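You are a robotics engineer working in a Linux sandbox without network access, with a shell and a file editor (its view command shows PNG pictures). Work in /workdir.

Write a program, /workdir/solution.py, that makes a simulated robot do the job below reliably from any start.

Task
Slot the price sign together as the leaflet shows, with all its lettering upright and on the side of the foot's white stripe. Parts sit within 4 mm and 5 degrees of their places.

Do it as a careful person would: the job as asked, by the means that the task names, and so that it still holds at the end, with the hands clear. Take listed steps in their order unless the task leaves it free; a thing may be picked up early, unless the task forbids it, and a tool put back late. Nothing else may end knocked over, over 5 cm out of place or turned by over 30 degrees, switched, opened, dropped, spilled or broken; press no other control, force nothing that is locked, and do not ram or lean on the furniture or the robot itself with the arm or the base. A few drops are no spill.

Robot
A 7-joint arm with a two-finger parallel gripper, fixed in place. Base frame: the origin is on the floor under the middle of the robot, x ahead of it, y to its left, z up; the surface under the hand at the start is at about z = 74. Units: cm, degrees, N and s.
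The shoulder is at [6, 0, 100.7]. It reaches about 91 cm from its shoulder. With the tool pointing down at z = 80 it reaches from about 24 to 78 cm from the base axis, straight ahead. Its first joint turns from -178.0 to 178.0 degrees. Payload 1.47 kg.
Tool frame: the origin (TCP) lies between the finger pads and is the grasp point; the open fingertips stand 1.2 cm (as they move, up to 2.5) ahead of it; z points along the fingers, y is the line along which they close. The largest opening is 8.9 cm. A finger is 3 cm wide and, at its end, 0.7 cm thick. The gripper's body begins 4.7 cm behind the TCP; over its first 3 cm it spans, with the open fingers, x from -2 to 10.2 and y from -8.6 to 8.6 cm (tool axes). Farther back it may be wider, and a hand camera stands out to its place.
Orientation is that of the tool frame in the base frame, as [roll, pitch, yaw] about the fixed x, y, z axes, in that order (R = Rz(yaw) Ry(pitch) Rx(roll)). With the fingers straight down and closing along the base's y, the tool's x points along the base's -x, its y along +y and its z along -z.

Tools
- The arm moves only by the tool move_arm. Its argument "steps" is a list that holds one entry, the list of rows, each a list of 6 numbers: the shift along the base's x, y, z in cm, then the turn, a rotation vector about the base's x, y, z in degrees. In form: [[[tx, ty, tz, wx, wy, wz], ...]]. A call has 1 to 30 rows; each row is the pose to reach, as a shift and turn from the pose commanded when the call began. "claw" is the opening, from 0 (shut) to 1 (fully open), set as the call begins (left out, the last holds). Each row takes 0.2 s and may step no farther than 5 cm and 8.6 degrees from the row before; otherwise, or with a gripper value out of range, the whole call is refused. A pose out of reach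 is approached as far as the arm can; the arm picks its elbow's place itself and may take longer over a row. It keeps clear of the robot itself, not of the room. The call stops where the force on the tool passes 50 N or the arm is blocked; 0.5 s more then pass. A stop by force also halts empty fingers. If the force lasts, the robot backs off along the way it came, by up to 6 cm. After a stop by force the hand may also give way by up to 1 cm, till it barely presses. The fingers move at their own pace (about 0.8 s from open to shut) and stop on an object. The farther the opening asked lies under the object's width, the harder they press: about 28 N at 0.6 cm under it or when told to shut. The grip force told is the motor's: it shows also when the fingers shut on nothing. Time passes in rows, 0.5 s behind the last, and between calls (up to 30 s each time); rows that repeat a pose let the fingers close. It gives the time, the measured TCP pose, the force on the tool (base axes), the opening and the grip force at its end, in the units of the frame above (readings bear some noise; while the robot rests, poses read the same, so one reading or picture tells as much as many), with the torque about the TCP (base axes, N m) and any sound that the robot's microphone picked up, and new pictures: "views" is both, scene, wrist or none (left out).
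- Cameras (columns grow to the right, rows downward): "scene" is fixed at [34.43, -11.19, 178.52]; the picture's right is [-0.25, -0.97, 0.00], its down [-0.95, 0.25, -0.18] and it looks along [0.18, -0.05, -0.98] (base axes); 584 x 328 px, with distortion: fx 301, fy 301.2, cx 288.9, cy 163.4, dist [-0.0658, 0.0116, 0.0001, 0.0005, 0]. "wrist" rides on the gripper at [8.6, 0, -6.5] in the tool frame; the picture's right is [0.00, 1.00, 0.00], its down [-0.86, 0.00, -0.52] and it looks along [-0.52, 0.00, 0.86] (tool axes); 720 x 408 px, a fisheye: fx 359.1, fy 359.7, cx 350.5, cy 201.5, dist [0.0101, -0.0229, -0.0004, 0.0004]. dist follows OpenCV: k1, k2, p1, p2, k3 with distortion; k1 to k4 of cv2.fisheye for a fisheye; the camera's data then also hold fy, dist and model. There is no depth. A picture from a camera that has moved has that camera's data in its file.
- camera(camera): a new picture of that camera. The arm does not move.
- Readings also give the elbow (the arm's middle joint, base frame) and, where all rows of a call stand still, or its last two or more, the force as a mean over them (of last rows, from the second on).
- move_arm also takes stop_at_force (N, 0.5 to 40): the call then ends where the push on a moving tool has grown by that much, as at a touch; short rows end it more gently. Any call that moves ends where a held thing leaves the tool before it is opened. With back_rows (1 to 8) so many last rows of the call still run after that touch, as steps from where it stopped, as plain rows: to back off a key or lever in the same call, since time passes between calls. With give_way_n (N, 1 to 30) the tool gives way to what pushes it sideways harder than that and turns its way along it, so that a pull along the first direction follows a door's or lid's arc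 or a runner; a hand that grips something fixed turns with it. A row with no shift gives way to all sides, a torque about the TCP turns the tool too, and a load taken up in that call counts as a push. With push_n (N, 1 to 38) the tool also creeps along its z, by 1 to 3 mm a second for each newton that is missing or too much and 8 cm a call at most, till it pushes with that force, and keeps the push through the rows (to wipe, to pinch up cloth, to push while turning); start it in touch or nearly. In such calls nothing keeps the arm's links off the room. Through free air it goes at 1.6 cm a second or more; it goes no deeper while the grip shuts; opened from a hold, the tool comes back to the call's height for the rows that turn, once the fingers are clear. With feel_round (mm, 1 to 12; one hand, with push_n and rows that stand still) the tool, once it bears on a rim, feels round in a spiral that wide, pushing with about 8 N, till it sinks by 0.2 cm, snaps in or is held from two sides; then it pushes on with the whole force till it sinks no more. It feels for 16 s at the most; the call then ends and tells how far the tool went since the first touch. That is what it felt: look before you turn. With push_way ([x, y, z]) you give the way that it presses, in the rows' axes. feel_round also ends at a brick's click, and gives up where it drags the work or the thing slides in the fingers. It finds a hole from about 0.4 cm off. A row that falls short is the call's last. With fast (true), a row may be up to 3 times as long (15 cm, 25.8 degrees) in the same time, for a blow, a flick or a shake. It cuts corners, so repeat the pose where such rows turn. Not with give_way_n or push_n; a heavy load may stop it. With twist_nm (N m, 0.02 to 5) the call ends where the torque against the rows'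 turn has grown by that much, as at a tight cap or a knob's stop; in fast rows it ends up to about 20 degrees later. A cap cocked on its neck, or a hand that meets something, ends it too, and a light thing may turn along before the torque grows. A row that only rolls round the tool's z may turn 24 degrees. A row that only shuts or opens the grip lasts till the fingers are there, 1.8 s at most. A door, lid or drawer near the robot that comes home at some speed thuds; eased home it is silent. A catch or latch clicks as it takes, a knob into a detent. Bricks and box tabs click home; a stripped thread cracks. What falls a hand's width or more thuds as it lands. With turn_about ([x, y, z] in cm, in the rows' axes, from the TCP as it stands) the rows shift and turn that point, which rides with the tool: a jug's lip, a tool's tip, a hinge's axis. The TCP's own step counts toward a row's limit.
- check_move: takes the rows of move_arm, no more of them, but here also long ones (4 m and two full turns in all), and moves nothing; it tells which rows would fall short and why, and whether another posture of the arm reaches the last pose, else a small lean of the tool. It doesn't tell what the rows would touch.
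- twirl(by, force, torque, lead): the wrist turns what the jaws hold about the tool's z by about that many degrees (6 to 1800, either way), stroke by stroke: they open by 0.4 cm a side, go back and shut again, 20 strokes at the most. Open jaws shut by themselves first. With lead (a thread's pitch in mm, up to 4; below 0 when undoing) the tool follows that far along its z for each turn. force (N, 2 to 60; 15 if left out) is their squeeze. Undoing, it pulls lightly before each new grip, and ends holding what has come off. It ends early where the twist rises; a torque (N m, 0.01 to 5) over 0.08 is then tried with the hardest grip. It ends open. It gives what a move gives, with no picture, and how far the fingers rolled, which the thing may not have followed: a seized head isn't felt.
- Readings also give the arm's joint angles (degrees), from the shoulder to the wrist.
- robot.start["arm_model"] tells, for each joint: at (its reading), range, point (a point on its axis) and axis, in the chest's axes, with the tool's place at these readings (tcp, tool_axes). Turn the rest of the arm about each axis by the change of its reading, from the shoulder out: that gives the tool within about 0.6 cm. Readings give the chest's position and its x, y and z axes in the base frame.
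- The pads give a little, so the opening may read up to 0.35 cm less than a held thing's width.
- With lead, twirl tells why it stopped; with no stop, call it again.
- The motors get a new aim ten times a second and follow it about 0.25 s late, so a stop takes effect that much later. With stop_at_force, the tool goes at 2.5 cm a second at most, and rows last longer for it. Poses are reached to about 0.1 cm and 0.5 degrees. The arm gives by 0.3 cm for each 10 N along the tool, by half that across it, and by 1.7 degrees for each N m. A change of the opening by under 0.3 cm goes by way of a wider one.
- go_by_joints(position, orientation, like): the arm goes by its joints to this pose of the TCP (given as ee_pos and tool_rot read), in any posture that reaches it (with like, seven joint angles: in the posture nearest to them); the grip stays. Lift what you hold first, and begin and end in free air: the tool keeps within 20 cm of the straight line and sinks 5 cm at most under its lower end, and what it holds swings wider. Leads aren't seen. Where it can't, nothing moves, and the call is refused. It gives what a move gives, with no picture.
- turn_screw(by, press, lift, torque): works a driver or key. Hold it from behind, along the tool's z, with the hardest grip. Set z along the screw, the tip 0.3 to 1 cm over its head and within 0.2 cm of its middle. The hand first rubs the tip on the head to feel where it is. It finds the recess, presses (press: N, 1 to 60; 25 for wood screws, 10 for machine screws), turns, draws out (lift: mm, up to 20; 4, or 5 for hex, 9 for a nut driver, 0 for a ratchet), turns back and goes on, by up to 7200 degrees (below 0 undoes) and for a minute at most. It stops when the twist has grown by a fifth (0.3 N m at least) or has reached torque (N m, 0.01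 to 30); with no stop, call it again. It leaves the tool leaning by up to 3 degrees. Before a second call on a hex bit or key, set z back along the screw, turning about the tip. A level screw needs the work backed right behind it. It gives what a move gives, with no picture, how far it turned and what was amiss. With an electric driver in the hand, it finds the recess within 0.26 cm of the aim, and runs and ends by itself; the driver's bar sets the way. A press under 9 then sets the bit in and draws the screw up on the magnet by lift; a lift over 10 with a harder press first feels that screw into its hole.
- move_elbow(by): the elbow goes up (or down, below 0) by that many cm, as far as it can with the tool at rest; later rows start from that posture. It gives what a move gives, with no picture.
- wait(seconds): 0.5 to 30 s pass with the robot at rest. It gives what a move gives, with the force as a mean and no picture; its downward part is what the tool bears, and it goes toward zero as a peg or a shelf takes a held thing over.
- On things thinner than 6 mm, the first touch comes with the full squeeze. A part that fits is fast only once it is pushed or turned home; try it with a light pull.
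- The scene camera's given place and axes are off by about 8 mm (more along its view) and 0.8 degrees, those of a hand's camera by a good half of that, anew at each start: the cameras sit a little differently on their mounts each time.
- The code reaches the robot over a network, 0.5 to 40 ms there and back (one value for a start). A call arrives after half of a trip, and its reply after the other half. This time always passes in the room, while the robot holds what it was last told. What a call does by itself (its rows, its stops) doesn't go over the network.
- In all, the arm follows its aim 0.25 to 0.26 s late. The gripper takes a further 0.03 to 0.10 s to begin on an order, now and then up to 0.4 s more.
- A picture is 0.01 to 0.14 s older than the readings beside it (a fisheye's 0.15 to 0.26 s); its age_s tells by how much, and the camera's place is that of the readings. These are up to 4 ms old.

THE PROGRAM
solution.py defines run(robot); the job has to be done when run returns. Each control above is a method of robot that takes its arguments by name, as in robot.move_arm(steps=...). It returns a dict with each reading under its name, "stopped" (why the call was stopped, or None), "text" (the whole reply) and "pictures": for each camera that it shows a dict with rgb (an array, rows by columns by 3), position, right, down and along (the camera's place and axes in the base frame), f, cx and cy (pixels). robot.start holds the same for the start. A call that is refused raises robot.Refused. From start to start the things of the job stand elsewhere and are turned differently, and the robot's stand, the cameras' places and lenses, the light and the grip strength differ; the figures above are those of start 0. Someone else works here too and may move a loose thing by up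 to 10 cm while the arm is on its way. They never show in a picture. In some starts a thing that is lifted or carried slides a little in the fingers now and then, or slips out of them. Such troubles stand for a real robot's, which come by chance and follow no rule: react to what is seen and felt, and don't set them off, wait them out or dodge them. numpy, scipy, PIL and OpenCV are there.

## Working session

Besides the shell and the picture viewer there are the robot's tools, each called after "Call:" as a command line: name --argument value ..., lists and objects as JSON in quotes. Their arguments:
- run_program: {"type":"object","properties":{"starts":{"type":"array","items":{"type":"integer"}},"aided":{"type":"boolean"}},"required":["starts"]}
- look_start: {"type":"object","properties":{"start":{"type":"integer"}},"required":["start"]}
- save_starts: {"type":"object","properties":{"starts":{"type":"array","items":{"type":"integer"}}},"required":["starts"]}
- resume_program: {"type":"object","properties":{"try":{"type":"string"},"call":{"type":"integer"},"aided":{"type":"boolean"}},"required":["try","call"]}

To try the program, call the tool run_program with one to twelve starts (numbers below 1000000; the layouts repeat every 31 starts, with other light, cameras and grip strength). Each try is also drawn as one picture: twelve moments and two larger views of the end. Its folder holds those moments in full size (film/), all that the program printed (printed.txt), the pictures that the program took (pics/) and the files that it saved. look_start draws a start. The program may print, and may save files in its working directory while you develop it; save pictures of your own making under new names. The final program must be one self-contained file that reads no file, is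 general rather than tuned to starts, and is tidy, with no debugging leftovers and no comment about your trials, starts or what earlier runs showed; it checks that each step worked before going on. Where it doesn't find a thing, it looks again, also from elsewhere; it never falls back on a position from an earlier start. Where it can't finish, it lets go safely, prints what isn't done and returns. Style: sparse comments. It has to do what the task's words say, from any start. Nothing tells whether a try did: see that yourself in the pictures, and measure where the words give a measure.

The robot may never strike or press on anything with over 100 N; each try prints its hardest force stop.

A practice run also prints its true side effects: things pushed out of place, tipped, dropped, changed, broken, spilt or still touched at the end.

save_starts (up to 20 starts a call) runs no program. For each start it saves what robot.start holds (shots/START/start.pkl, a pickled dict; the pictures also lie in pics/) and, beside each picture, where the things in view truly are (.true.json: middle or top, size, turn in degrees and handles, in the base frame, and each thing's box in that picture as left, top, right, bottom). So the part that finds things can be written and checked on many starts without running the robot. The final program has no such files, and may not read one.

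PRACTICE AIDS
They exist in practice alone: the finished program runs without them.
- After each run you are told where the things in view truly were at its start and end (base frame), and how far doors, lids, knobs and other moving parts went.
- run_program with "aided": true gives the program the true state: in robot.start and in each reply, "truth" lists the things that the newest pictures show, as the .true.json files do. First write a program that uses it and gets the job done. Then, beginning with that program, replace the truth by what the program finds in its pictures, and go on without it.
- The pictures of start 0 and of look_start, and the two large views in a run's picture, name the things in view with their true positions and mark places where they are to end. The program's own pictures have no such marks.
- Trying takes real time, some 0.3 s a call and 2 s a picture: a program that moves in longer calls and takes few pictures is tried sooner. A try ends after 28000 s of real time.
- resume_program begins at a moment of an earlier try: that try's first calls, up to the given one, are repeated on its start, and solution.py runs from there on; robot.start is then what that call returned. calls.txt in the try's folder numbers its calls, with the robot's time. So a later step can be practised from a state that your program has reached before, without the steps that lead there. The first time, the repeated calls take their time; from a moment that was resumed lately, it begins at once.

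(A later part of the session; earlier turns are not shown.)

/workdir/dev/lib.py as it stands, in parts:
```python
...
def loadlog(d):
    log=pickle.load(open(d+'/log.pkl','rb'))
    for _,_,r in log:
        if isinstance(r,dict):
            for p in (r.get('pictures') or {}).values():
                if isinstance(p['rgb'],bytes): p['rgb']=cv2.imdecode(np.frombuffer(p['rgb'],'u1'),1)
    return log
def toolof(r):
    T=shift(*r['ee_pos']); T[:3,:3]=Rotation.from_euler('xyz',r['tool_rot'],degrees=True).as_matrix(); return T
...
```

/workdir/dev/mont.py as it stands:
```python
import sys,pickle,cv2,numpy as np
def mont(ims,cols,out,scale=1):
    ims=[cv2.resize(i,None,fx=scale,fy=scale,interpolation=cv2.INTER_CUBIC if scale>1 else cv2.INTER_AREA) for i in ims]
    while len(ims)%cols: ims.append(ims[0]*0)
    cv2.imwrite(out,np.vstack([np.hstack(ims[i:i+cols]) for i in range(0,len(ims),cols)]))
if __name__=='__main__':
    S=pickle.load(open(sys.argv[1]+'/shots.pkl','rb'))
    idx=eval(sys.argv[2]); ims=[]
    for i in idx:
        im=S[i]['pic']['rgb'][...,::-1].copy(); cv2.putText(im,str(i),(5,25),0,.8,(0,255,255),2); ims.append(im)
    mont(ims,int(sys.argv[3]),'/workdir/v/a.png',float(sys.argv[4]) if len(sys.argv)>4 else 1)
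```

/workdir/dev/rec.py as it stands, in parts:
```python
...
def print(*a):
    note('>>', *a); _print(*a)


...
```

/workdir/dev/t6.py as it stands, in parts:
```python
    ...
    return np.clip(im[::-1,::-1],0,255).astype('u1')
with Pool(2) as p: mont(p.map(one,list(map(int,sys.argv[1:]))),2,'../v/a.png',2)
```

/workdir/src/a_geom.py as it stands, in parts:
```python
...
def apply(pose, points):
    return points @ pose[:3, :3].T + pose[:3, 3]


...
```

View /workdir/runs/013_start8/film.png

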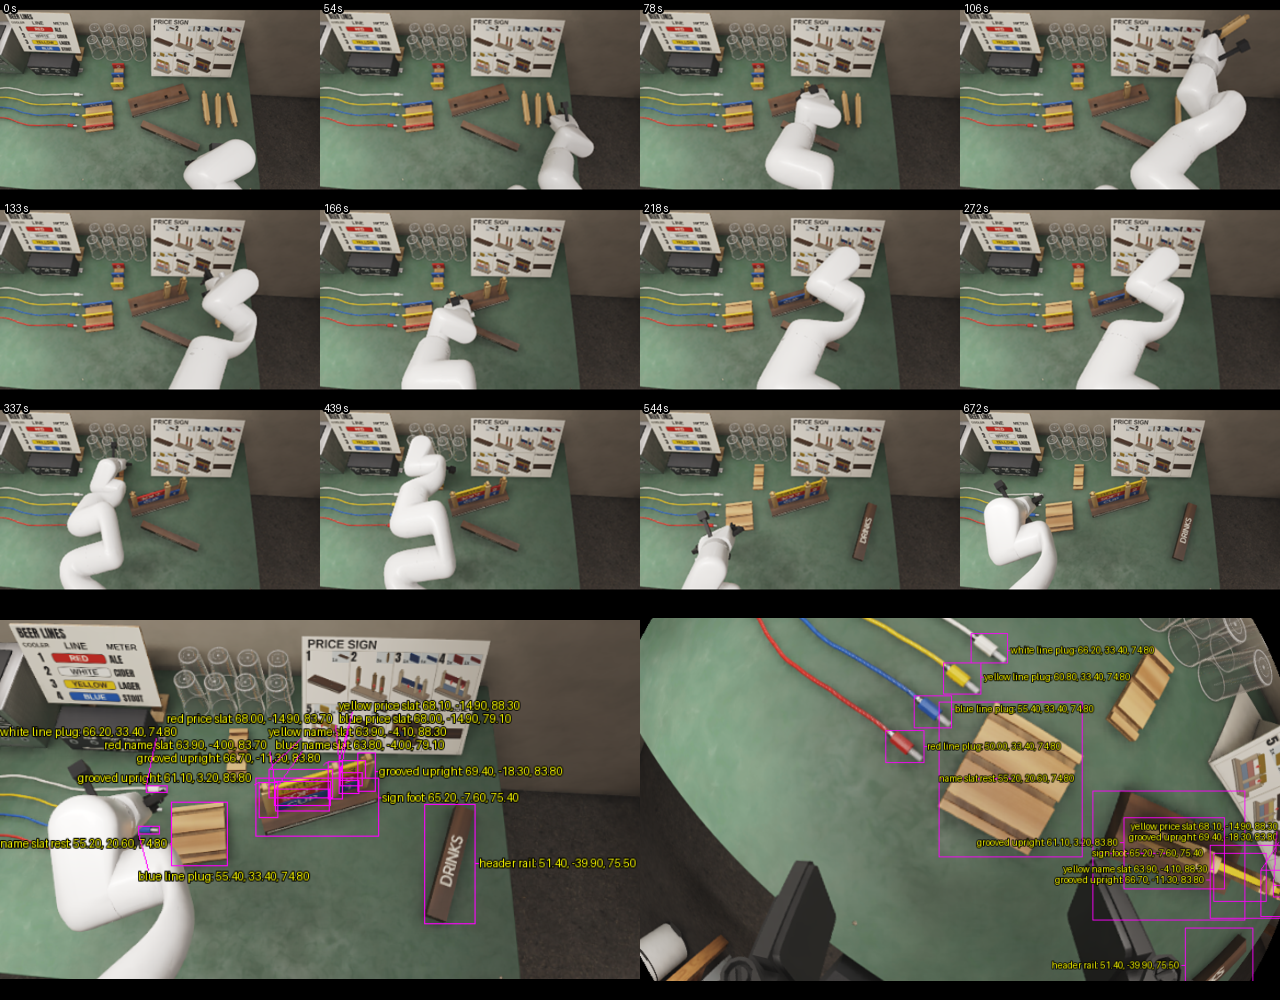

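```bash
cd /workdir/dev && cat > h1.py <<'EOF'
from lib import *
d=sys.argv[1]
L=loadlog('../runs/'+d)
last=None
for n,(name,kw,r) in enumerate(L):
    if isinstance(r,dict) and r.get('truth') and 'ee_pos' in r and r['finger_force']>15 and 'wrist' in (r.get('pictures') or {}):
        T=toolof(r)
        tr=r['truth']; tr=tr['things'] if isinstance(tr,dict) else tr
        t=min(tr,key=lambda t:norm(np.array(t['centre'])-T[:3,3]))
        if norm(np.array(t['centre'])-T[:3,3])<6: print(n,r['clock'],t['name'],apply(inv(T),np.array(t['centre'])),t['tilt'],t['yaw'],r['tool_rot'],r['gripper_width'])
EOF
python3 h1.py 013_start8 | cut -c1-130; for s in 1 2 17; do echo == $s; grep -v '^survey' ../runs/013_start$s/trace.txt | grep -B4 '>> Trouble' | cut -c1-200| head -24; done
```

```text
15 56.7 grooved upright [1.36 0.01 4.35] 90 -81.0 [-180.0, -45.1, 8.3] 2.42
19 67.3 grooved upright [ 1.36 -0.04  4.34] 0 111.0 [180.0, 45.0, -159.0] 2.42
43 100.3 grooved upright [1.31 0.02 4.26] 90 -85.0 [180.0, -44.9, 5.3] 2.41
52 112.0 grooved upright [1.38 0.05 4.34] 0 111.0 [-179.9, 45.2, -159.1] 2.41
77 146.1 grooved upright [1.44 0.01 4.25] 90 -92.0 [179.9, -45.0, -1.6] 2.4
83 156.5 grooved upright [1.43 0.01 4.36] 0 111.0 [-179.5, 44.9, -158.6] 2.4
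106 193.4 blue name slat [0.01 0.   3.31] 1 -79.0 [-180.0, 0.0, 100.9] 0.79
110 198.9 blue name slat [-0.    0.    3.27] 1 -69.0 [-179.9, 0.1, 111.0] 0.79
127 230.6 blue price slat [0.2  0.03 3.24] 5 -86.0 [-175.2, -0.2, -85.7] 0.81
131 237.7 blue price slat [ 0.22 -0.04  3.25] 0 -69.0 [179.8, -0.3, -68.9] 0.81
133 240.6 blue price slat [0.26 0.04 3.24] 16 -45.0 [179.9, -15.8, -44.9] 0.81
135 243.4 blue price slat [ 0.22 -0.04  3.25] 1 -69.0 [179.8, 0.4, -69.0] 0.81
137 246.6 blue price slat [ 0.24 -0.03  3.22] 16 -45.0 [-179.8, -16.1, -45.1] 0.81
139 249.3 blue price slat [0.23 0.02 3.24] 1 -69.0 [-179.8, 0.5, -68.7] 0.81
145 255.7 blue price slat [ 0.17 -0.03  3.23] 1 -69.0 [179.7, 0.6, -69.2] 0.81
165 290.8 red name slat [ 0.03 -0.03  3.29] 1 -79.0 [179.9, 0.1, 100.9] 0.79
169 296.5 red name slat [ 0.   -0.04  3.28] 1 -69.0 [-179.9, 0.0, 110.8] 0.79
192 336.5 red price slat [-1.23 -0.01  1.69] 0 -86.0 [179.8, -34.8, 4.7] 6.12
199 347.3 red price slat [-1.19  0.04  1.7 ] 0 -79.0 [179.8, -35.0, 11.0] 6.12
218 373.5 red price slat [ 0.07 -0.01  3.42] 1 -79.0 [180.0, -0.2, -79.3] 0.85
222 381.1 red price slat [0.06 0.05 3.43] 3 -69.0 [-180.0, -2.6, -69.0] 0.85
240 411.2 yellow name slat [0.   0.05 3.27] 1 -80.0 [179.9, 0.0, -79.6] 0.8
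244 417.5 yellow name slat [0.07 0.   3.21] 0 -69.0 [-179.8, 0.1, -69.0] 0.8
264 446.6 yellow price slat [ 0.21 -0.02  3.17] 1 -86.0 [-179.9, 0.0, -85.8] 0.81
268 454.4 yellow price slat [0.19 0.05 3.2 ] 0 -69.0 [-179.9, 0.2, -69.0] 0.81
289 484.7 header rail [0.13 0.01 2.02] 0 -111.0 [179.9, 0.2, -110.6] 3.02
293 490.5 header rail [ 0.11 -0.    2.01] 0 -69.0 [179.9, 0.1, -68.8] 3.02
295 493.8 header rail [0.09 0.02 1.91] 16 -45.0 [180.0, -16.0, -45.0] 3.02
297 505.9 header rail [0.16 0.   1.96] 31 0.0 [179.8, -30.9, -0.1] 3.02
299 509.4 header rail [0.08 0.02 2.  ] 31 0.0 [179.8, -31.2, -0.2] 3.02
== 1
sign cost 0
plan upright 0.73 [ 0.   -0.71  0.71] [-0.    1.89 -4.  ] [0. 0. 0.] 4.8 [ -27.88   49.34  -16.72   89.86   93.17   33.01 -110.05]
   #40 100.5 go_b [62.38, -43.05, 97.83] [-179.7, -45.1, -4.5] [-21, 29, -27, 92, 67, 41, -82] F [-0.2, -0.5, -0.3] w 8.89   
   #41 102.2 move [62.55, -42.93, 84.97] [179.8, -44.8, -4.2] [-25, 40, -19, 93, 82, 34, -99] F [0.09, -0.26, -0.46] w 4.88 PIC  
>> Trouble: the upright is no longer where it was 102.2
--
sign cost 0
plan upright 0.71 [ 0.   -0.71  0.71] [-0.    1.89 -4.  ] [0. 0. 0.] 4.8 [ -27.88   49.38  -16.73   89.8    93.13   33.03 -110.01]
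   #51 129.1 go_b [62.34, -43.16, 97.89] [-179.8, -44.9, -4.6] [-20, 29, -27, 91, 67, 41, -81] F [-0.4, -0.8, 0.3] w 8.87   
   #52 130.8 move [62.48, -42.98, 84.81] [-179.8, -45.1, -4.6] [-25, 40, -19, 93, 83, 34, -99] F [0.01, 0.15, -0.54] w 4.85 PIC  
>> Trouble: the upright is no longer where it was 130.8
--
   #137 260.7 go_b [47.99, 5.28, 104.48] [-158.0, 5.4, -130.0] [-49, -42, 50, 133, 26, 57, 118] F [0.2, -0.2, -0.4] w 8.89   
   # go_by_joints REFUSED it found no way there; nothing moved
   #139 261.8 go_b [47.08, 5.33, 101.95] [-156.0, 1.8, -131.7] [-51, -46, 55, 136, 27, 55, 119] F [0.7, 0.7, 0.1] w 8.89   
   # go_by_joints REFUSED it found no way there; nothing moved
>> Trouble: the arm found no way 
--
   #150 286.8 move [46.23, 2.58, 99.1] [154.1, -1.8, 136.1] [62, -51, -58, 142, -31, 51, -111] F [0.13, -0.19, -0.04] w 8.89 PIC  
plan blue name slat 0.43 [-0.  0. -1.] [0.  0.  3.1] [0. 0. 0.] 3.2 [ 13.17  26.9   -9.72 110.79   6.45  42.81  81.17]
   #151 292.1 go_b [60.13, 3.93, 97.21] [180.0, -0.2, -81.4] [16, 14, -13, 98, 3, 67, 83] F [0.0, -0.8, 0.1] w 8.89   
   #152 293.6 move [60.17, 4.02, 86.46] [179.8, -0.2, -81.4] [15, 20, -12, 108, 5, 51, 82] F [-0.13, 0.07, -0.02] w 3.16 PIC  
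>> Trouble: the blue name slat is no longer where it was 293.6
== 2
hover [-0.03 -0.02  0.  ] 0.07958026780301078
   #54 120.2 move [52.39, -46.06, 80.99] [-180.0, -45.0, -5.1] [-55, 35, 6, 104, 77, 27, -113] F [0.0, 0.2, 0.4] w 4.86   
   #55 122.1 move [52.3, -46.12, 78.86] [179.6, -45.2, -4.8] [-57, 38, 9, 103, 79, 25, -117] F [0.0, -0.6, 0.2] w 4.86  stopped in row 1: the force on the tool changed by as much as was asked; the com
   #56 122.9 move [52.28, -46.18, 81.05] [179.9, -44.8, -5.0] [-56, 35, 8, 104, 76, 26, -113] F [-0.1, -0.4, 0.5] w 4.86   
>> Trouble: the fingers met something on the way to the upright 122.9
--
   #245 451.0 move [67.51, -11.21, 98.62] [-179.6, -0.8, -91.4] [-12, 31, 3, 71, -2, 77, 82] F [-0.7, -0.3, 0.6] w 0.8   
   #246 452.4 move [67.51, -11.31, 98.11] [-179.6, -0.8, -91.4] [-12, 31, 3, 72, -2, 76, 82] F [0.9, 0.4, 1.2] w 0.8  stopped in row 4: the force on the tool changed by as much as was asked; the comma
lower [-0.02 -0.07 15.87] [0.9 0.4 1.2] True
   #247 453.1 move [67.53, -11.21, 98.57] [-179.6, -0.8, -91.4] [-12, 31, 3, 71, -2, 76, 82] F [-0.4, 0.5, -0.7] w 0.8   
>> Trouble: the blue price slat would not go in 453.1
--
   #314 544.5 move [67.46, -11.14, 98.57] [-179.6, -0.3, -91.5] [-11, 31, 2, 71, -1, 77, 82] F [0.1, -0.3, -0.3] w 0.8   
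   #315 545.9 move [67.49, -11.15, 98.13] [-179.6, -0.3, -91.6] [-11, 31, 1, 72, -1, 76, 82] F [0.2, 0.2, 0.3] w 0.8  stopped in row 4: the force on the tool changed by as much as was asked; the comma
lower [-0.04  0.1  15.89] [0.2 0.2 0.3] True
   #316 546.6 move [67.5, -11.29, 98.6] [-179.3, 0.2, -91.1] [-12, 30, 2, 71, 0, 76, 81] F [-0.6, 0.7, 1.5] w 0.8   
>> Trouble: the blue price slat would not go in 546.6
--
   #377 642.2 move [67.49, -11.2, 98.61] [-179.7, 0.8, -91.3] [-12, 31, 2, 71, 0, 77, 81] F [0.0, 0.8, -1.0] w 0.8   
   #378 643.6 move [67.6, -11.22, 98.2] [-179.7, 0.8, -91.3] [-12, 31, 2, 71, 0, 76, 81] F [0.5, 0.5, 0.2] w 0.8  stopped in row 4: the force on the tool changed by as much as was asked; the commanded
lower [ 0.06  0.04 15.98] [0.5 0.5 0.2] True
   #379 644.3 move [67.48, -11.34, 98.6] [-179.4, 1.2, -91.3] [-12, 31, 2, 71, 0, 77, 80] F [-0.2, 0.3, -0.5] w 0.8   
>> Trouble: the blue price slat would not go in 644.3
== 17
held blue name slat [ 0.02  0.02  0.06  0.44  0.2  -0.06] [0.01 0.01 0.06 0.12 0.26 0.05] 158 0.89 1.00
sign [ 0.12 -6.01 -0.    0.    0.    0.06] [0.01 0.03 0.   0.   0.   0.07] 201 0.26 0.87
   #164 274.9 go_b [59.97, -13.28, 105.46] [-179.8, -16.1, 90.0] [-26, 20, 8, 76, 12, 88, -109] F [0.1, 0.7, -1.3] w 0.8   
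   #165 276.1 move [59.94, -13.35, 105.49] [-179.8, -16.1, 89.9] [-27, 20, 8, 76, 12, 88, -109] F [0.22, 0.12, -0.3] w 0.8 PIC  
>> Trouble: the blue name slat would not go in 276.1
--
   #219 377.3 move [27.85, 4.72, 98.3] [179.9, 6.9, 156.7] [64, -71, -30, 156, -34, 90, -104] F [0.06, -0.23, -0.21] w 8.88 PIC  
plan red name slat 1.61 [ 0.  0. -1.] [0.  0.  3.1] [0. 0. 0.] 3.2 [  0.99  -8.19  -0.74 158.01  -0.21  30.18 -81.47]
   #220 380.3 go_b [38.54, 0.22, 97.28] [-179.9, -0.1, 81.5] [1, -28, -1, 142, 0, 65, -80] F [0.3, 0.8, -0.4] w 8.88   
   #221 381.8 move [38.57, 0.38, 86.44] [179.9, -0.1, 82.0] [2, -19, -2, 154, 0, 44, -80] F [0.5, 0.31, -0.39] w 3.24 PIC  
>> Trouble: the red name slat is no longer where it was 381.8
--
   #455 1031.2 go_b [55.01, -27.41, 102.07] [179.8, -0.1, -89.9] [-24, 16, -6, 86, 1, 76, 59] F [-0.3, 0.2, -2.1] w 3.01   
   #456 1032.3 move [55.0, -27.44, 102.09] [179.8, -0.1, -89.9] [-24, 16, -6, 86, 1, 76, 59] F [0.06, 0.1, -2.56] w 3.01 PIC  
   #457 1035.6 go_b [46.98, 1.92, 102.07] [179.9, 0.0, 70.0] [3, -13, -1, 121, 0, 71, -67] F [0.5, 0.5, -2.7] w 3.01   
   #458 1036.7 move [47.02, 1.92, 102.07] [179.9, 0.0, 69.9] [3, -13, -1, 121, 0, 71, -67] F [-0.01, -0.14, -2.52] w 3.01 PIC  
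>> Trouble: the header would not go in 1036.7
```

```bash
cd /workdir/dev && cat > show.py <<'EOF'
from lib import *
d=sys.argv[1]; L=loadlog('../runs/'+d); ims=[]
for n in map(int,sys.argv[2].split(',')):
    im=L[n][2]['pictures']['wrist']['rgb'][...,::-1].copy(); cv2.putText(im,str(n),(5,25),0,.8,(0,255,255),2); ims.append(im)
mont(ims,2,'../v/a.png',float(sys.argv[3]) if len(sys.argv)>3 else 1)
EOF
grep -v '^survey' ../runs/013_start2/trace.txt | awk '/plan blue name/{f=1} f' | head -42 | sed 's/stopped in.*/STOP/' | cut -c1-150;  python3 - <<'EOF'
from lib import *
L=loadlog('../runs/013_start2')
for n,(name,kw,r) in enumerate(L[:200]):
    if isinstance(r,dict) and r.get('truth') and 'wrist' in (r.get('pictures') or {}) and n>120:
        print(n,[(t['name'][:9],t['centre'],t['tilt']) for t in r['truth'] if t['centre'][2]>80 and t['centre'][0]<80])
EOF
```

```text
plan blue name slat 0.45 [ 0.  0. -1.] [0.  0.  3.1] [0. 0. 0.] 3.2 [ -4.49  27.25  11.92 110.23  -7.92  43.3  -97.73]
   #128 253.1 go_b [60.13, 6.28, 97.28] [179.8, -0.2, 109.7] [-7, 14, 16, 98, -4, 67, -100] F [0.0, 0.3, 0.0] w 8.89   
   #129 254.6 move [60.15, 6.26, 86.58] [-180.0, 0.1, 109.7] [-7, 21, 15, 107, -7, 52, -98] F [0.47, 0.1, -0.28] w 3.2 PIC  
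hover [ 0.06 -0.02  0.  ] 0.06441598153887515
   #130 255.4 move [60.17, 6.19, 84.02] [-179.9, 0.1, 109.8] [-6, 23, 14, 108, -7, 48, -97] F [0.3, 0.3, 0.5] w 3.2   
   #131 257.5 move [60.14, 6.24, 80.08] [-180.0, 0.1, 109.7] [-6, 27, 13, 110, -9, 43, -96] F [0.1, 0.1, -0.5] w 3.2   
   #132 258.8 move [60.13, 6.25, 80.07] [-180.0, 0.1, 109.7] [-6, 27, 13, 110, -9, 43, -96] F [-0.14, 0.09, -0.05] w 0.81 PIC  
held blue name slat [-0.04  0.06  0.06  0.58 -0.02  0.05] [0.01 0.01 0.06 0.13 0.26 0.04] 163 0.84 1.00
bias [-0.04  0.06  0.06] [ 0.58 -0.02  0.05]
   #133 259.9 move [60.21, 6.19, 81.68] [-180.0, 0.1, 109.7] [-6, 25, 14, 109, -8, 45, -97] F [0.8, 1.2, -1.4] w 0.81   
   #134 261.5 move [59.74, 5.98, 101.45] [-179.9, 0.1, 109.7] [-8, 12, 16, 93, -3, 74, -100] F [-0.3, 0.1, -1.7] w 0.81   
   #135 265.6 go_b [67.09, -21.53, 101.42] [180.0, 0.1, -91.2] [-13, 39, -10, 53, 7, 87, 68] F [-0.5, -0.2, -0.3] w 0.81   
   #136 266.7 move [67.3, -21.62, 101.13] [-180.0, 0.1, -91.1] [-13, 40, -10, 53, 7, 87, 68] F [-0.21, 0.19, -0.62] w 0.81 PIC  
held blue name slat [-0.07 -0.    0.08 -0.1   0.3  -0.04] [0.01 0.01 0.07 0.13 0.29 0.04] 169 0.87 0.98
sign [ 0.14  7.59 -0.    0.    0.    0.03] [0.01 0.08 0.   0.   0.   0.07] 194 0.10 1.00
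   #137 268.3 go_b [67.43, -21.73, 105.49] [180.0, -16.1, -89.9] [-7, 35, -11, 55, -9, 84, 74] F [0.5, 0.4, -0.1] w 0.81   
   #138 269.4 move [67.44, -21.7, 105.48] [-180.0, -16.0, -89.9] [-7, 35, -11, 55, -8, 84, 74] F [0.26, 0.02, -0.11] w 0.81 PIC  
   #139 271.0 go_b [67.15, -21.56, 101.42] [180.0, 0.4, -90.9] [-22, 39, 4, 53, -2, 87, 72] F [0.1, -0.1, 0.0] w 0.81   
   #140 272.2 move [67.32, -21.63, 101.21] [180.0, 0.3, -90.9] [-22, 40, 4, 52, -2, 87, 72] F [-0.21, -0.01, -0.54] w 0.81 PIC  
held blue name slat [-0.09  0.01  0.04 -0.25  0.12  0.06] [0.01 0.01 0.06 0.13 0.27 0.04] 167 0.87 0.99
sign [ 0.15  8.61  0.   -0.   -0.   -0.07] [0.01 0.07 0.   0.   0.   0.07] 204 0.13 1.00
   #141 273.9 go_b [67.46, -21.72, 105.58] [180.0, -16.2, -90.0] [-7, 35, -10, 55, -9, 84, 74] F [0.4, -0.2, -1.3] w 0.81   
   #142 275.0 move [67.47, -21.63, 105.51] [180.0, -16.2, -90.0] [-7, 35, -10, 55, -9, 84, 74] F [-0.1, 0.08, -0.33] w 0.81 PIC  
   #143 276.5 go_b [67.08, -21.49, 101.4] [-179.9, 0.1, -90.7] [-22, 39, 4, 54, -3, 86, 72] F [0.0, 0.1, -1.0] w 0.81   
   #144 277.6 move [67.33, -21.58, 101.19] [-179.9, 0.0, -90.7] [-21, 39, 4, 53, -3, 87, 72] F [0.1, -0.2, -0.41] w 0.81 PIC  
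held blue name slat [-0.1  -0.01  0.07 -0.31  0.17  0.05] [0.01 0.01 0.06 0.13 0.29 0.04] 171 0.88 0.98
SLID 0.12062693494849923 0.3609662254695331
sign [ 0.17  8.53  0.    0.   -0.   -0.02] [0.01 0.08 0.   0.   0.   0.06] 185 0.10 1.00
   #145 279.1 go_b [67.34, -21.72, 105.47] [179.9, -15.9, -89.9] [-8, 35, -9, 55, -9, 84, 74] F [1.0, 0.4, -0.1] w 0.81   
   #146 280.3 move [67.38, -21.72, 105.51] [179.9, -15.8, -89.9] [-8, 35, -9, 55, -9, 84, 74] F [-0.16, 0.18, -0.36] w 0.81 PIC  
   #147 281.7 go_b [67.05, -21.69, 101.43] [-179.7, 0.4, -91.2] [-22, 39, 4, 54, -2, 86, 72] F [0.5, 0.6, -1.0] w 0.81   
   #148 282.8 move [67.32, -21.75, 101.27] [-179.7, 0.3, -91.2] [-22, 39, 4, 52, -2, 87, 72] F [0.18, -0.17, -0.07] w 0.81 PIC  
held blue name slat [ 0.01  0.01 -0.03 -0.08 -0.02 -0.07] [0.01 0.01 0.06 0.12 0.26 0.04] 168 0.86 0.99
sign [ 0.15  7.93 -0.    0.    0.    0.03] [0.01 0.08 0.   0.   0.   0.07] 204 0.11 1.00
   #149 284.4 go_b [67.39, -21.83, 105.44] [179.7, -16.0, -90.1] [-8, 36, -10, 55, -9, 85, 74] F [-0.1, 0.1, 0.1] w 0.81   
   #150 285.5 move [67.41, -21.79, 105.48] [179.8, -15.9, -90.1] [-8, 36, -10, 55, -9, 85, 74] F [-0.03, 0.32, -0.33] w 0.81 PIC  
   #151 286.9 go_b [67.12, -21.68, 101.5] [-179.7, 0.2, -90.8] [-22, 39, 4, 53, -2, 87, 72] F [0.6, -0.3, -0.2] w 0.81   
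   #152 288.1 move [67.33, -21.77, 101.31] [-179.7, 0.2, -90.8] [-21, 40, 4, 52, -2, 87, 72] F [-0.23, -0.07, -0.6] w 0.81 PIC  
held blue name slat [ 0.02  0.02  0.02 -0.1   0.14 -0.  ] [0.01 0.01 0.06 0.12 0.25 0.04] 169 0.86 0.99
sign [ 0.02  0.36 -0.   -0.    0.   -0.37] [0.01 0.05 0.   0.   0.   0.07] 148 0.14 0.99
   #153 289.7 go_b [67.39, -21.69, 105.46] [179.9, -16.1, -89.8] [-7, 35, -10, 55, -9, 84, 74] F [-0.6, -0.6, -0.3] w 0.81   
   #154 290.8 move [67.48, -21.69, 105.52] [179.9, -16.0, -89.8] [-7, 35, -10, 55, -9, 84, 74] F [0.04, -0.1, -0.22] w 0.81 PIC  
125 [('grooved u', [67.2, -29.4, 83.8], 0), ('grooved u', [67.6, -6.4, 83.8], 0), ('grooved u', [67.5, -13.9, 83.8], 0)]
127 [('grooved u', [67.2, -29.4, 83.8], 0), ('grooved u', [67.6, -6.4, 83.8], 0), ('grooved u', [67.5, -13.9, 83.8], 0)]
129 [('grooved u', [67.2, -29.4, 83.8], 0), ('grooved u', [67.6, -6.4, 83.8], 0), ('grooved u', [67.5, -13.9, 83.8], 0)]
132 [('grooved u', [67.2, -29.4, 83.8], 0), ('grooved u', [67.6, -6.4, 83.8], 0), ('grooved u', [67.5, -13.9, 83.8], 0)]
136 [('grooved u', [67.2, -29.4, 83.8], 0), ('grooved u', [67.6, -6.4, 83.8], 0), ('grooved u', [67.5, -13.9, 83.8], 0), ('blue name', [67.3, -21.6, 98.0], 0)]
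138 [('grooved u', [67.2, -29.4, 83.8], 0), ('grooved u', [67.6, -6.4, 83.8], 0), ('grooved u', [67.5, -13.9, 83.8], 0), ('blue name', [67.4, -22.5, 102.4], 16)]
140 [('grooved u', [67.2, -29.4, 83.8], 0), ('grooved u', [67.6, -6.4, 83.8], 0), ('grooved u', [67.5, -13.9, 83.8], 0), ('blue name', [67.3, -21.5, 98.1], 0)]
142 [('grooved u', [67.2, -29.4, 83.8], 0), ('grooved u', [67.6, -6.4, 83.8], 0), ('grooved u', [67.5, -13.9, 83.8], 0), ('blue name', [67.5, -22.4, 102.4], 16)]
144 [('grooved u', [67.2, -29.4, 83.8], 0), ('grooved u', [67.6, -6.4, 83.8], 0), ('grooved u', [67.5, -13.9, 83.8], 0), ('blue name', [67.3, -21.5, 98.0], 0)]
146 [('grooved u', [67.2, -29.4, 83.8], 0), ('grooved u', [67.6, -6.4, 83.8], 0), ('grooved u', [67.5, -13.9, 83.8], 0), ('blue name', [67.4, -22.5, 102.5], 16)]
148 [('grooved u', [67.2, -29.4, 83.8], 0), ('grooved u', [67.6, -6.4, 83.8], 0), ('grooved u', [67.5, -13.9, 83.8], 0), ('blue name', [67.3, -21.7, 98.1], 0)]
150 [('grooved u', [67.2, -29.4, 83.8], 0), ('grooved u', [67.6, -6.4, 83.8], 0), ('grooved u', [67.5, -13.9, 83.8], 0), ('blue name', [67.4, -22.6, 102.4], 16)]
152 [('grooved u', [67.2, -29.4, 83.8], 0), ('grooved u', [67.6, -6.4, 83.8], 0), ('grooved u', [67.5, -13.9, 83.8], 0), ('blue name', [67.3, -21.7, 98.1], 0)]
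154 [('grooved u', [67.2, -29.4, 83.8], 0), ('grooved u', [67.6, -6.4, 83.8], 0), ('grooved u', [67.5, -13.9, 83.8], 0), ('blue name', [67.5, -22.5, 102.5], 16)]
156 [('grooved u', [67.2, -29.4, 83.8], 0), ('grooved u', [67.6, -6.4, 83.8], 0), ('grooved u', [67.5, -13.9, 83.8], 0), ('blue name', [67.3, -21.6, 98.2], 1)]
158 [('grooved u', [67.2, -29.4, 83.8], 0), ('grooved u', [67.6, -6.4, 83.8], 0), ('grooved u', [67.5, -13.9, 83.8], 0), ('blue name', [67.4, -22.5, 102.5], 16)]
160 [('grooved u', [67.2, -29.4, 83.8], 0), ('grooved u', [67.6, -6.4, 83.8], 0), ('grooved u', [67.5, -13.9, 83.8], 0), ('blue name', [67.2, -21.7, 98.2], 1)]
177 [('grooved u', [67.2, -29.5, 83.8], 0), ('grooved u', [67.6, -6.4, 83.8], 0), ('grooved u', [67.5, -13.5, 83.8], 3), ('blue name', [67.3, -21.2, 82.5], 33)]
179 [('grooved u', [67.2, -29.5, 83.8], 0), ('grooved u', [67.6, -6.4, 83.8], 0), ('grooved u', [67.5, -13.5, 83.8], 3), ('blue name', [67.3, -21.2, 82.5], 33)]
186 [('grooved u', [67.2, -29.5, 83.8], 0), ('grooved u', [67.6, -6.4, 83.8], 0), ('grooved u', [67.5, -13.5, 83.8], 3), ('blue name', [67.3, -21.2, 82.5], 33)]
190 [('grooved u', [67.2, -29.5, 83.8], 0), ('grooved u', [67.6, -6.4, 83.8], 0), ('grooved u', [67.5, -13.5, 83.8], 3), ('blue name', [67.3, -21.2, 82.5], 33), ('blue pric', [67.5, -10.2, 98.1], 0)]
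196 [('grooved u', [67.2, -29.6, 83.8], 1), ('grooved u', [67.6, -6.4, 83.8], 0), ('grooved u', [67.5, -13.6, 83.8], 3), ('blue name', [67.3, -21.2, 82.5], 33), ('blue pric', [67.5, -10.3, 98.0], 1)]
198 [('grooved u', [67.2, -29.6, 83.8], 1), ('grooved u', [67.6, -6.4, 83.8], 0), ('grooved u', [67.5, -13.6, 83.8], 3), ('blue name', [67.3, -21.2, 82.5], 33), ('blue pric', [67.3, -22.6, 102.5], 16)]
```

```bash
cd /workdir && ls && wc -l src/*.py dev/*.py && cat build.sh && cat src/a_geom.py src/b_view.py
```

```text
build.sh
dev
pics
runs
shots
solution.py
src
start0
v
  112 src/a_geom.py
  221 src/b_view.py
   72 src/c_search.py
  220 src/d_arm.py
  147 src/e_scene.py
  159 src/f_plan.py
  377 src/g_job.py
   93 dev/base.py
   17 dev/c1.py
   11 dev/e1.py
   14 dev/e2.py
   10 dev/h1.py
   35 dev/lib.py
   38 dev/m1.py
   11 dev/mont.py
   62 dev/p1.py
   26 dev/r1.py
   49 dev/rec.py
    5 dev/show.py
   26 dev/t1.py
   19 dev/t2.py
   13 dev/t3.py
   15 dev/t4.py
   26 dev/t5.py
   13 dev/t6.py
    8 dev/truth.py
   38 dev/vis0.py
 1837 total
cd /workdir; cat src/[a-y]*.py dev/rec.py > solution.py; python3 -m py_compile solution.py; rm -rf __pycache__
"""Slot the price sign together: uprights, then blue, red and yellow slats, then the header.

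Parts are found with the wrist camera by fitting their edges. Poses are 4x4 matrices in cm.
A part's x runs along the sign, its z is up and its lettering (or stripe) faces its -y.
"""
import itertools
from collections import namedtuple

import cv2
import numpy as np
from numpy.linalg import inv, norm
from scipy.spatial.transform import Rotation


class Trouble(Exception):
    """A step did not work out."""


def shift(x=0.0, y=0.0, z=0.0):
    pose = np.eye(4)
    pose[:3, 3] = x, y, z
    return pose


def spin(vector):
    pose = np.eye(4)
    pose[:3, :3] = Rotation.from_rotvec(vector, degrees=True).as_matrix()
    return pose


def turn(axis, degrees):
    return spin(np.eye(3)["xyz".index(axis)] * degrees)


def apply(pose, points):
    return points @ pose[:3, :3].T + pose[:3, 3]


def placed(pose, position):
    pose = pose.copy()
    pose[:3, 3] = position
    return pose


def turn_between(a, b):
    return Rotation.from_matrix(b[:3, :3] @ a[:3, :3].T).as_rotvec(degrees=True)


def apart(a, b):
    return norm(a[:3, 3] - b[:3, 3]), norm(turn_between(a, b))


def heading_of(vector):
    return np.degrees(np.arctan2(vector[1], vector[0]))


def grid(*axes):
    return np.stack(np.meshgrid(*axes, indexing="ij"), -1).reshape(-1, len(axes))


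class Shape:
    """A box, perhaps with a chamfered tenon at each end, and sample points along its edges."""

    def __init__(self, colour, half, step, tenon=None):
        self.colour, self.half = colour, np.array(half)
        self.boxes = [self.half]
        self.edges = self.box_edges(self.half, step)
        if tenon:
            stem, tip = np.array(tenon) - [0, 0, 0.3], np.array(tenon) - [0.17, 0.17, 0]
            self.boxes += [stem, tip]
            body, stem, tip = self.edges, self.box_edges(stem, step), self.box_edges(tip, step / 1.5)
            self.edges = np.vstack([body[(body[:, 1, 1] == 0) | (abs(body[:, 0, 1]) > 0.65)],
                                    stem[(stem[:, 1, 2] == 1) & (abs(stem[:, 0, 2]) > half[2] + 0.1)],
                                    tip[tip[:, 1, 2] == 0]])
        self.corners = np.vstack([grid(*[(-h, h) for h in box]) for box in self.boxes])

    @staticmethod
    def box_edges(half, step):
        """Rows of point, direction and the normals of the two faces that meet there."""
        samples = []
        for axis, a, b in itertools.product(range(3), (-1, 1), (-1, 1)):
            along, one, two = np.roll(np.eye(3), -axis, 0)
            for s in np.linspace(0.15 - half[axis], half[axis] - 0.15, max(4, int(2 * half[axis] / step))):
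                samples.append([along * s + (one * a + two * b) * half, along, one * a, two * b])
        return np.array(samples)


FOOT = Shape("wood", (14.5, 4.5, 1.4), 0.5)
UPRIGHT = Shape("wood", (1.2, 1.1, 7.0), 0.25, tenon=(0.6, 0.8, 8.9))
HEADER = Shape("wood", (14.0, 1.5, 2.25), 0.4)
SLAT_HALVES = {"name": (7.05, 0.4, 2.3), "price": (3.05, 0.4, 2.3)}
RESTS = {"name": Shape("wood", (6.45, 7.2, 0.8), 0.3), "price": Shape("wood", (2.45, 7.2, 0.8), 0.3)}
SLOT_PITCH, SLOT_FLOOR = 5.5, 0.6
MORTISES = (4.0, 11.5, -11.5)
BAYS = {"name": -3.75, "price": 7.75}
ROWS = ("blue", "red", "yellow")
TENON = 1.9
TABLE = 74.0
ALONE, DOWN, ABOUT = np.eye(4), turn("y", 180), turn("z", 180)
EYE = shift(8.6, 0.0, -6.5) @ turn("y", -31)


def finger_reach(opening):
    return 1.2 + 1.3 * np.sqrt(max(0.0, 1 - (opening / 8.9) ** 2))


def finger_boxes(tool, opening):
    tip, boxes = finger_reach(opening), []
    for side in (-1, 1):
        boxes.append((tool @ shift(0, side * (opening / 2 + 0.6), tip / 2 - 1.4), (1.65, 0.6, tip / 2 + 1.6)))
        boxes.append((tool @ shift(0, side * (opening / 2 + 1.7), -3.9), (1.9, 1.6, 3.1)))
    return boxes + [(tool @ shift(0, 0, -7.2), (2.4, 8.0, 2.8))]


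class Camera:
    """What is learnt about the wrist camera and the table: mount error, colour cast, height."""

    def __init__(self):
        self.mount = np.eye(4)
        self.table = TABLE
        self.cast = None
        self.back = np.full(len(AREA_Y), 78.0)


class View:
    def __init__(self, camera, picture, tool, opening):
        self.camera, self.tool, self.opening = camera, tool, opening
        self.rgb = picture["rgb"].astype(np.float32)
        self.nominal = shift(*picture["position"])
        axes = np.array([picture["right"], picture["down"], picture["along"]]).T
        self.nominal[:3, :3] = Rotation.from_matrix(axes).as_matrix()
        self.focal = np.array([picture["f"], picture["fy"]])
        self.middle = np.array([picture["cx"], picture["cy"]])
        self.distortion = np.r_[picture["dist"][3::-1], 1.0]
        self.maps = {}

    @property
    def pose(self):
        return self.nominal @ self.camera.mount

    def project(self, points):
        local = apply(inv(self.pose), points)
        radius = np.hypot(local[..., 0], local[..., 1]) + 1e-9
        angle = np.arctan2(radius, local[..., 2])
        bent = angle * np.polyval(self.distortion, np.minimum(angle, 1.3) ** 2)
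        return local[..., :2] * (bent / radius)[..., None] * self.focal + self.middle

    def slope(self, points, normals):
        """Pixels that an edge moves along its normal for each cm that its point moves."""
        moved = self.project(points[:, None] + np.eye(3) * 0.01) - self.project(points)[:, None]
        return (moved * normals[:, None]).sum(2) / 0.01

    def sees(self, points, boxes=()):
        pixels = self.project(points)
        size = np.array(self.rgb.shape[1::-1])
        seen = ((pixels > 3) & (pixels < size - 4)).all(1)
        seen &= norm((pixels - self.middle) / self.focal, axis=1) < 0.97
        for pose, half in finger_boxes(self.tool, self.opening) + list(boxes):
            back = inv(pose)
            start = apply(back, points)
            ray = apply(back, self.pose[:3, 3]) - start + 1e-9
            one, two = (-np.array(half) - start) / ray, (np.array(half) - start) / ray
            enter = np.maximum(np.minimum(one, two).max(1), 0)
            leave = np.minimum(np.maximum(one, two).min(1), 1)
            seen &= (leave - enter) * norm(ray, axis=1) < 0.05
        return seen

    def tones(self):
        """Log red/green, log blue/green and log green."""
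        if "tones" not in self.maps:
            red, green, blue = cv2.split(np.log(cv2.GaussianBlur(self.rgb, (0, 0), 0.8) + 5))
            self.maps["tones"] = cv2.merge([red - green, blue - green, green])
        return self.maps["tones"]

    def likeness(self, colour):
        if colour not in self.maps:
            red, blue, _ = cv2.split(self.tones() - self.camera.cast)
            margin = {
                "wood": np.minimum.reduce([(red - 0.6 * blue - 0.15) * 5, (red - 0.13) * 6, (0.85 - red) * 3,
                                           (blue + 0.6) * 3]),
                "red": (red + 0.7 * np.minimum(blue, 0) - 0.62) * 2.5,
                "yellow": (-blue - np.maximum(red, 0.22) - 0.02) * 4,
                "blue": (blue - 0.6 * np.maximum(red, 0) - 0.21) * 3,
                "table": np.minimum(0.13 - red, 0.2 - abs(blue)) * 8,
            }[colour]
            self.maps[colour] = np.clip(0.5 + margin, 0, 1).astype(np.float32)
        return self.maps[colour]

    def sample(self, image, pixels):
        flat = pixels.reshape(-1, 2).astype(np.float32)
        padded = np.resize(flat, (len(flat) // 256 + 1, 256, 2))
        values = cv2.remap(image, padded, None, cv2.INTER_LINEAR, borderMode=cv2.BORDER_REPLICATE)
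        return values.reshape(-1, *image.shape[2:])[:len(flat)].reshape(pixels.shape[:-1] + image.shape[2:])

    def colour_at(self, colour, points):
        return self.sample(self.likeness(colour), self.project(points))

    def find_edges(self, shape, pose, radius, boxes, outline):
        """Where the shape's edge samples lie in the picture: by its colour's outline, or by any contrast."""
        edges = shape.edges @ pose[:3, :3].T
        points = edges[:, 0] + pose[:3, 3]
        sight = self.pose[:3, 3] - points
        facing = (edges[:, 2:] * sight[:, None]).sum(2) / norm(sight, axis=1)[:, None]
        keep = (facing.max(1) > 0.06) & ((facing.min(1) < 0) | (not outline))
        keep[keep] = self.sees(points[keep], list(boxes) + [(pose, box - 0.03) for box in shape.boxes])
        edges, points = edges[keep], points[keep]
        pixels = self.project(points)
        along = self.project(points + edges[:, 1] * 0.05) - pixels
        along /= norm(along, axis=1)[:, None] + 1e-9
        normals = along[:, ::-1] * [1, -1]
        outward = self.project(points + (edges[:, 2] + edges[:, 3]) * 0.05) - pixels
        normals *= np.where((normals * outward).sum(1) < 0, -1, 1)[:, None]

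        steps = np.arange(-radius - 1.5, radius + 1.51, 0.5)
        line = pixels[:, None] + normals[:, None] * steps[:, None]
        image = self.likeness(shape.colour) if outline else self.rgb
        profile = sum(self.sample(image, line + along[:, None] * k) for k in (-1.5, 0, 1.5)) / 3
        if outline:
            strength = (profile[:, :-4] - profile[:, 4:]) / 0.15
        else:
            strength = norm(profile[:, :-4] - profile[:, 4:], axis=2) / (4 + 0.04 * profile.mean((1, 2)))[:, None]
        steps, rows = steps[2:-2], np.arange(len(points))
        peak = (strength[:, 1:-1] >= strength[:, :-2]) & (strength[:, 1:-1] > strength[:, 2:])
        merit = peak * np.sqrt(np.maximum(strength[:, 1:-1], 0)) * np.exp(-0.5 * (steps[1:-1] / radius) ** 2)
        best = merit.argmax(1) + 1
        left, top, right = (strength[rows, best + k] for k in (-1, 0, 1))
        offset = steps[best] + np.clip(0.25 * (left - right) / (left - 2 * top + right - 1e-6), -0.5, 0.5)
        weight = np.clip(top / 3, 0, 1) * (top > 1) * peak[rows, best - 1]
        on_table = points[:, 2] < self.camera.table + 0.3
        return dict(view=self, points=shape.edges[keep, 0], pixels=pixels + normals * offset[:, None],
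                    normals=normals, weight=weight, trust=np.where(on_table, 0.25, 1.0))


def misses(found, pose):
    view, points = found["view"], apply(pose, found["points"])
    miss = ((found["pixels"] - view.project(points)) * found["normals"]).sum(1)
    return miss, view.slope(points, found["normals"]), points


def motion_rows(slope, points, frame):
    """Change of each miss for a shift (cm) and turn (degrees) about and along the frame's axes."""
    arm = np.cross(points - frame[:3, 3], slope)
    return np.hstack([slope @ frame[:3, :3], np.radians(arm @ frame[:3, :3])])


def nudge(change):
    return shift(*change[:3]) @ spin(change[3:])


class Fit:
    """The pose at which rigidly joined shapes best match the edges in some views.

    pieces are (shape, pose in the whole); freedom is the spread allowed for each shift and turn
    in the axes of `axes`; reach is how far (cm) an edge may lie from where it is expected.
    """

    def __init__(self, pieces, pose, views, freedom, reach, boxes=(), axes=None):
        self.pieces, self.views = pieces, views
        frame = placed(np.eye(4) if axes is None else axes, pose[:3, 3])
        freedom = np.array(freedom, float)
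        prior = np.diag(1 / np.maximum(freedom, 1e-5) ** 2)
        change, self.pose = np.zeros(6), pose
        for stage in (reach, reach * 0.6, reach * 0.3, 0, 0):
            self.found = []
            for view, (shape, place) in itertools.product(views, pieces):
                others = [(self.pose @ p, box - 0.03) for s, p in pieces if p is not place for box in s.boxes]
                scale = view.focal[0] / norm((self.pose @ place)[:3, 3] - view.pose[:3, 3])
                radius = np.clip(round(stage * scale), 3, 40) if stage else 2
                found = view.find_edges(shape, self.pose @ place, radius, others + list(boxes), stage > 0)
                found.update(points=apply(place, found["points"]), spread=radius / 3)
                self.found.append(found)
            for _ in range(3):
                matrix, vector = prior.copy(), -prior @ change
                for found in self.found:
                    miss, slope, points = misses(found, self.pose)
                    rows = motion_rows(slope, points, placed(frame, self.pose[:3, 3]))
                    weight = found["weight"] * found["trust"] / (1 + (miss / found["spread"]) ** 2)
                    matrix += rows.T @ (rows * weight[:, None])
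                    vector += rows.T @ (miss * weight)
                change += np.linalg.solve(matrix, vector)
                self.pose = frame @ nudge(change) @ inv(frame) @ pose
        self.change, self.doubt = change, np.sqrt(np.diag(inv(matrix)))
        self.judge(frame, boxes)

    def judge(self, frame, boxes):
        """match: the least share, over the part's axes, of expected edges that were met. tint: colour agreement."""
        met, expected, tints = np.zeros(3), np.zeros(3), []
        for found in self.found:
            miss, slope, _ = misses(found, self.pose)
            share = (slope @ self.pose[:3, :3]) ** 2
            share *= (found["trust"] / (share.sum(1) + 1e-9))[:, None]
            expected += share.sum(0)
            met += share[(abs(miss) < 1.0) & (found["weight"] > 0)].sum(0)
        self.seen = expected.sum()
        self.match = min([met.sum() / (self.seen + 1e-9)] + list((met + 1) / (expected + 1)))
        for view, (shape, place) in itertools.product(self.views, self.pieces[:1]):
            pose = self.pose @ place
            inside = apply(pose, shape.half * grid(*[np.linspace(-0.85, 0.85, 7 if h > 2 else 2) * min(1, h / 2)
                                                     for h in shape.half]))
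            tints.extend(view.colour_at(shape.colour, inside[view.sees(inside, boxes)]))
        self.tint = float(np.mean(tints)) if tints else 0.0

    @property
    def good(self):
        return self.seen > 25 and self.match > 0.5 and self.tint > 0.55

    @property
    def merit(self):
        return self.match * min(self.tint, 0.8) * min(self.seen, 300) ** 0.5


def calibrate(camera, sightings):
    """Adjust the camera's mount, the table's height and the poses of parts lying on it, all together."""
    count = 7 + 3 * len(sightings)
    prior = np.diag(1 / np.r_[0.6, 0.6, 1.0, 0.6, 0.6, 0.6, 1.0, np.full(count - 7, 50.0)] ** 2)
    for _ in range(4):
        so_far = np.r_[camera.mount[:3, 3], turn_between(np.eye(4), camera.mount), camera.table - TABLE]
        matrix, vector = prior.copy(), -prior @ np.r_[so_far, np.zeros(count - 7)]
        for i, (part, edges) in enumerate(sightings):
            for found in edges:
                miss, slope, points = misses(found, part.pose)
                rows = np.zeros((len(miss), count))
                rows[:, :6] = -motion_rows(slope, points, found["view"].pose)
                own = motion_rows(slope, points, shift(*part.pose[:3, 3]))
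                rows[:, 6], rows[:, 7 + 3 * i:10 + 3 * i] = own[:, 2], own[:, [0, 1, 5]]
                weight = found["weight"] * found["trust"] / (1 + (miss / max(0.5, np.median(abs(miss)))) ** 2)
                matrix += rows.T @ (rows * weight[:, None])
                vector += rows.T @ (miss * weight)
        change = np.linalg.solve(matrix, vector)
        camera.mount = camera.mount @ nudge(change[:6])
        camera.table += change[6]
        for (part, _), (x, y, yaw) in zip(sightings, change[7:].reshape(-1, 3)):
            part.pose = placed(turn("z", yaw) @ part.pose, part.pose[:3, 3] + [x, y, change[6]])
```

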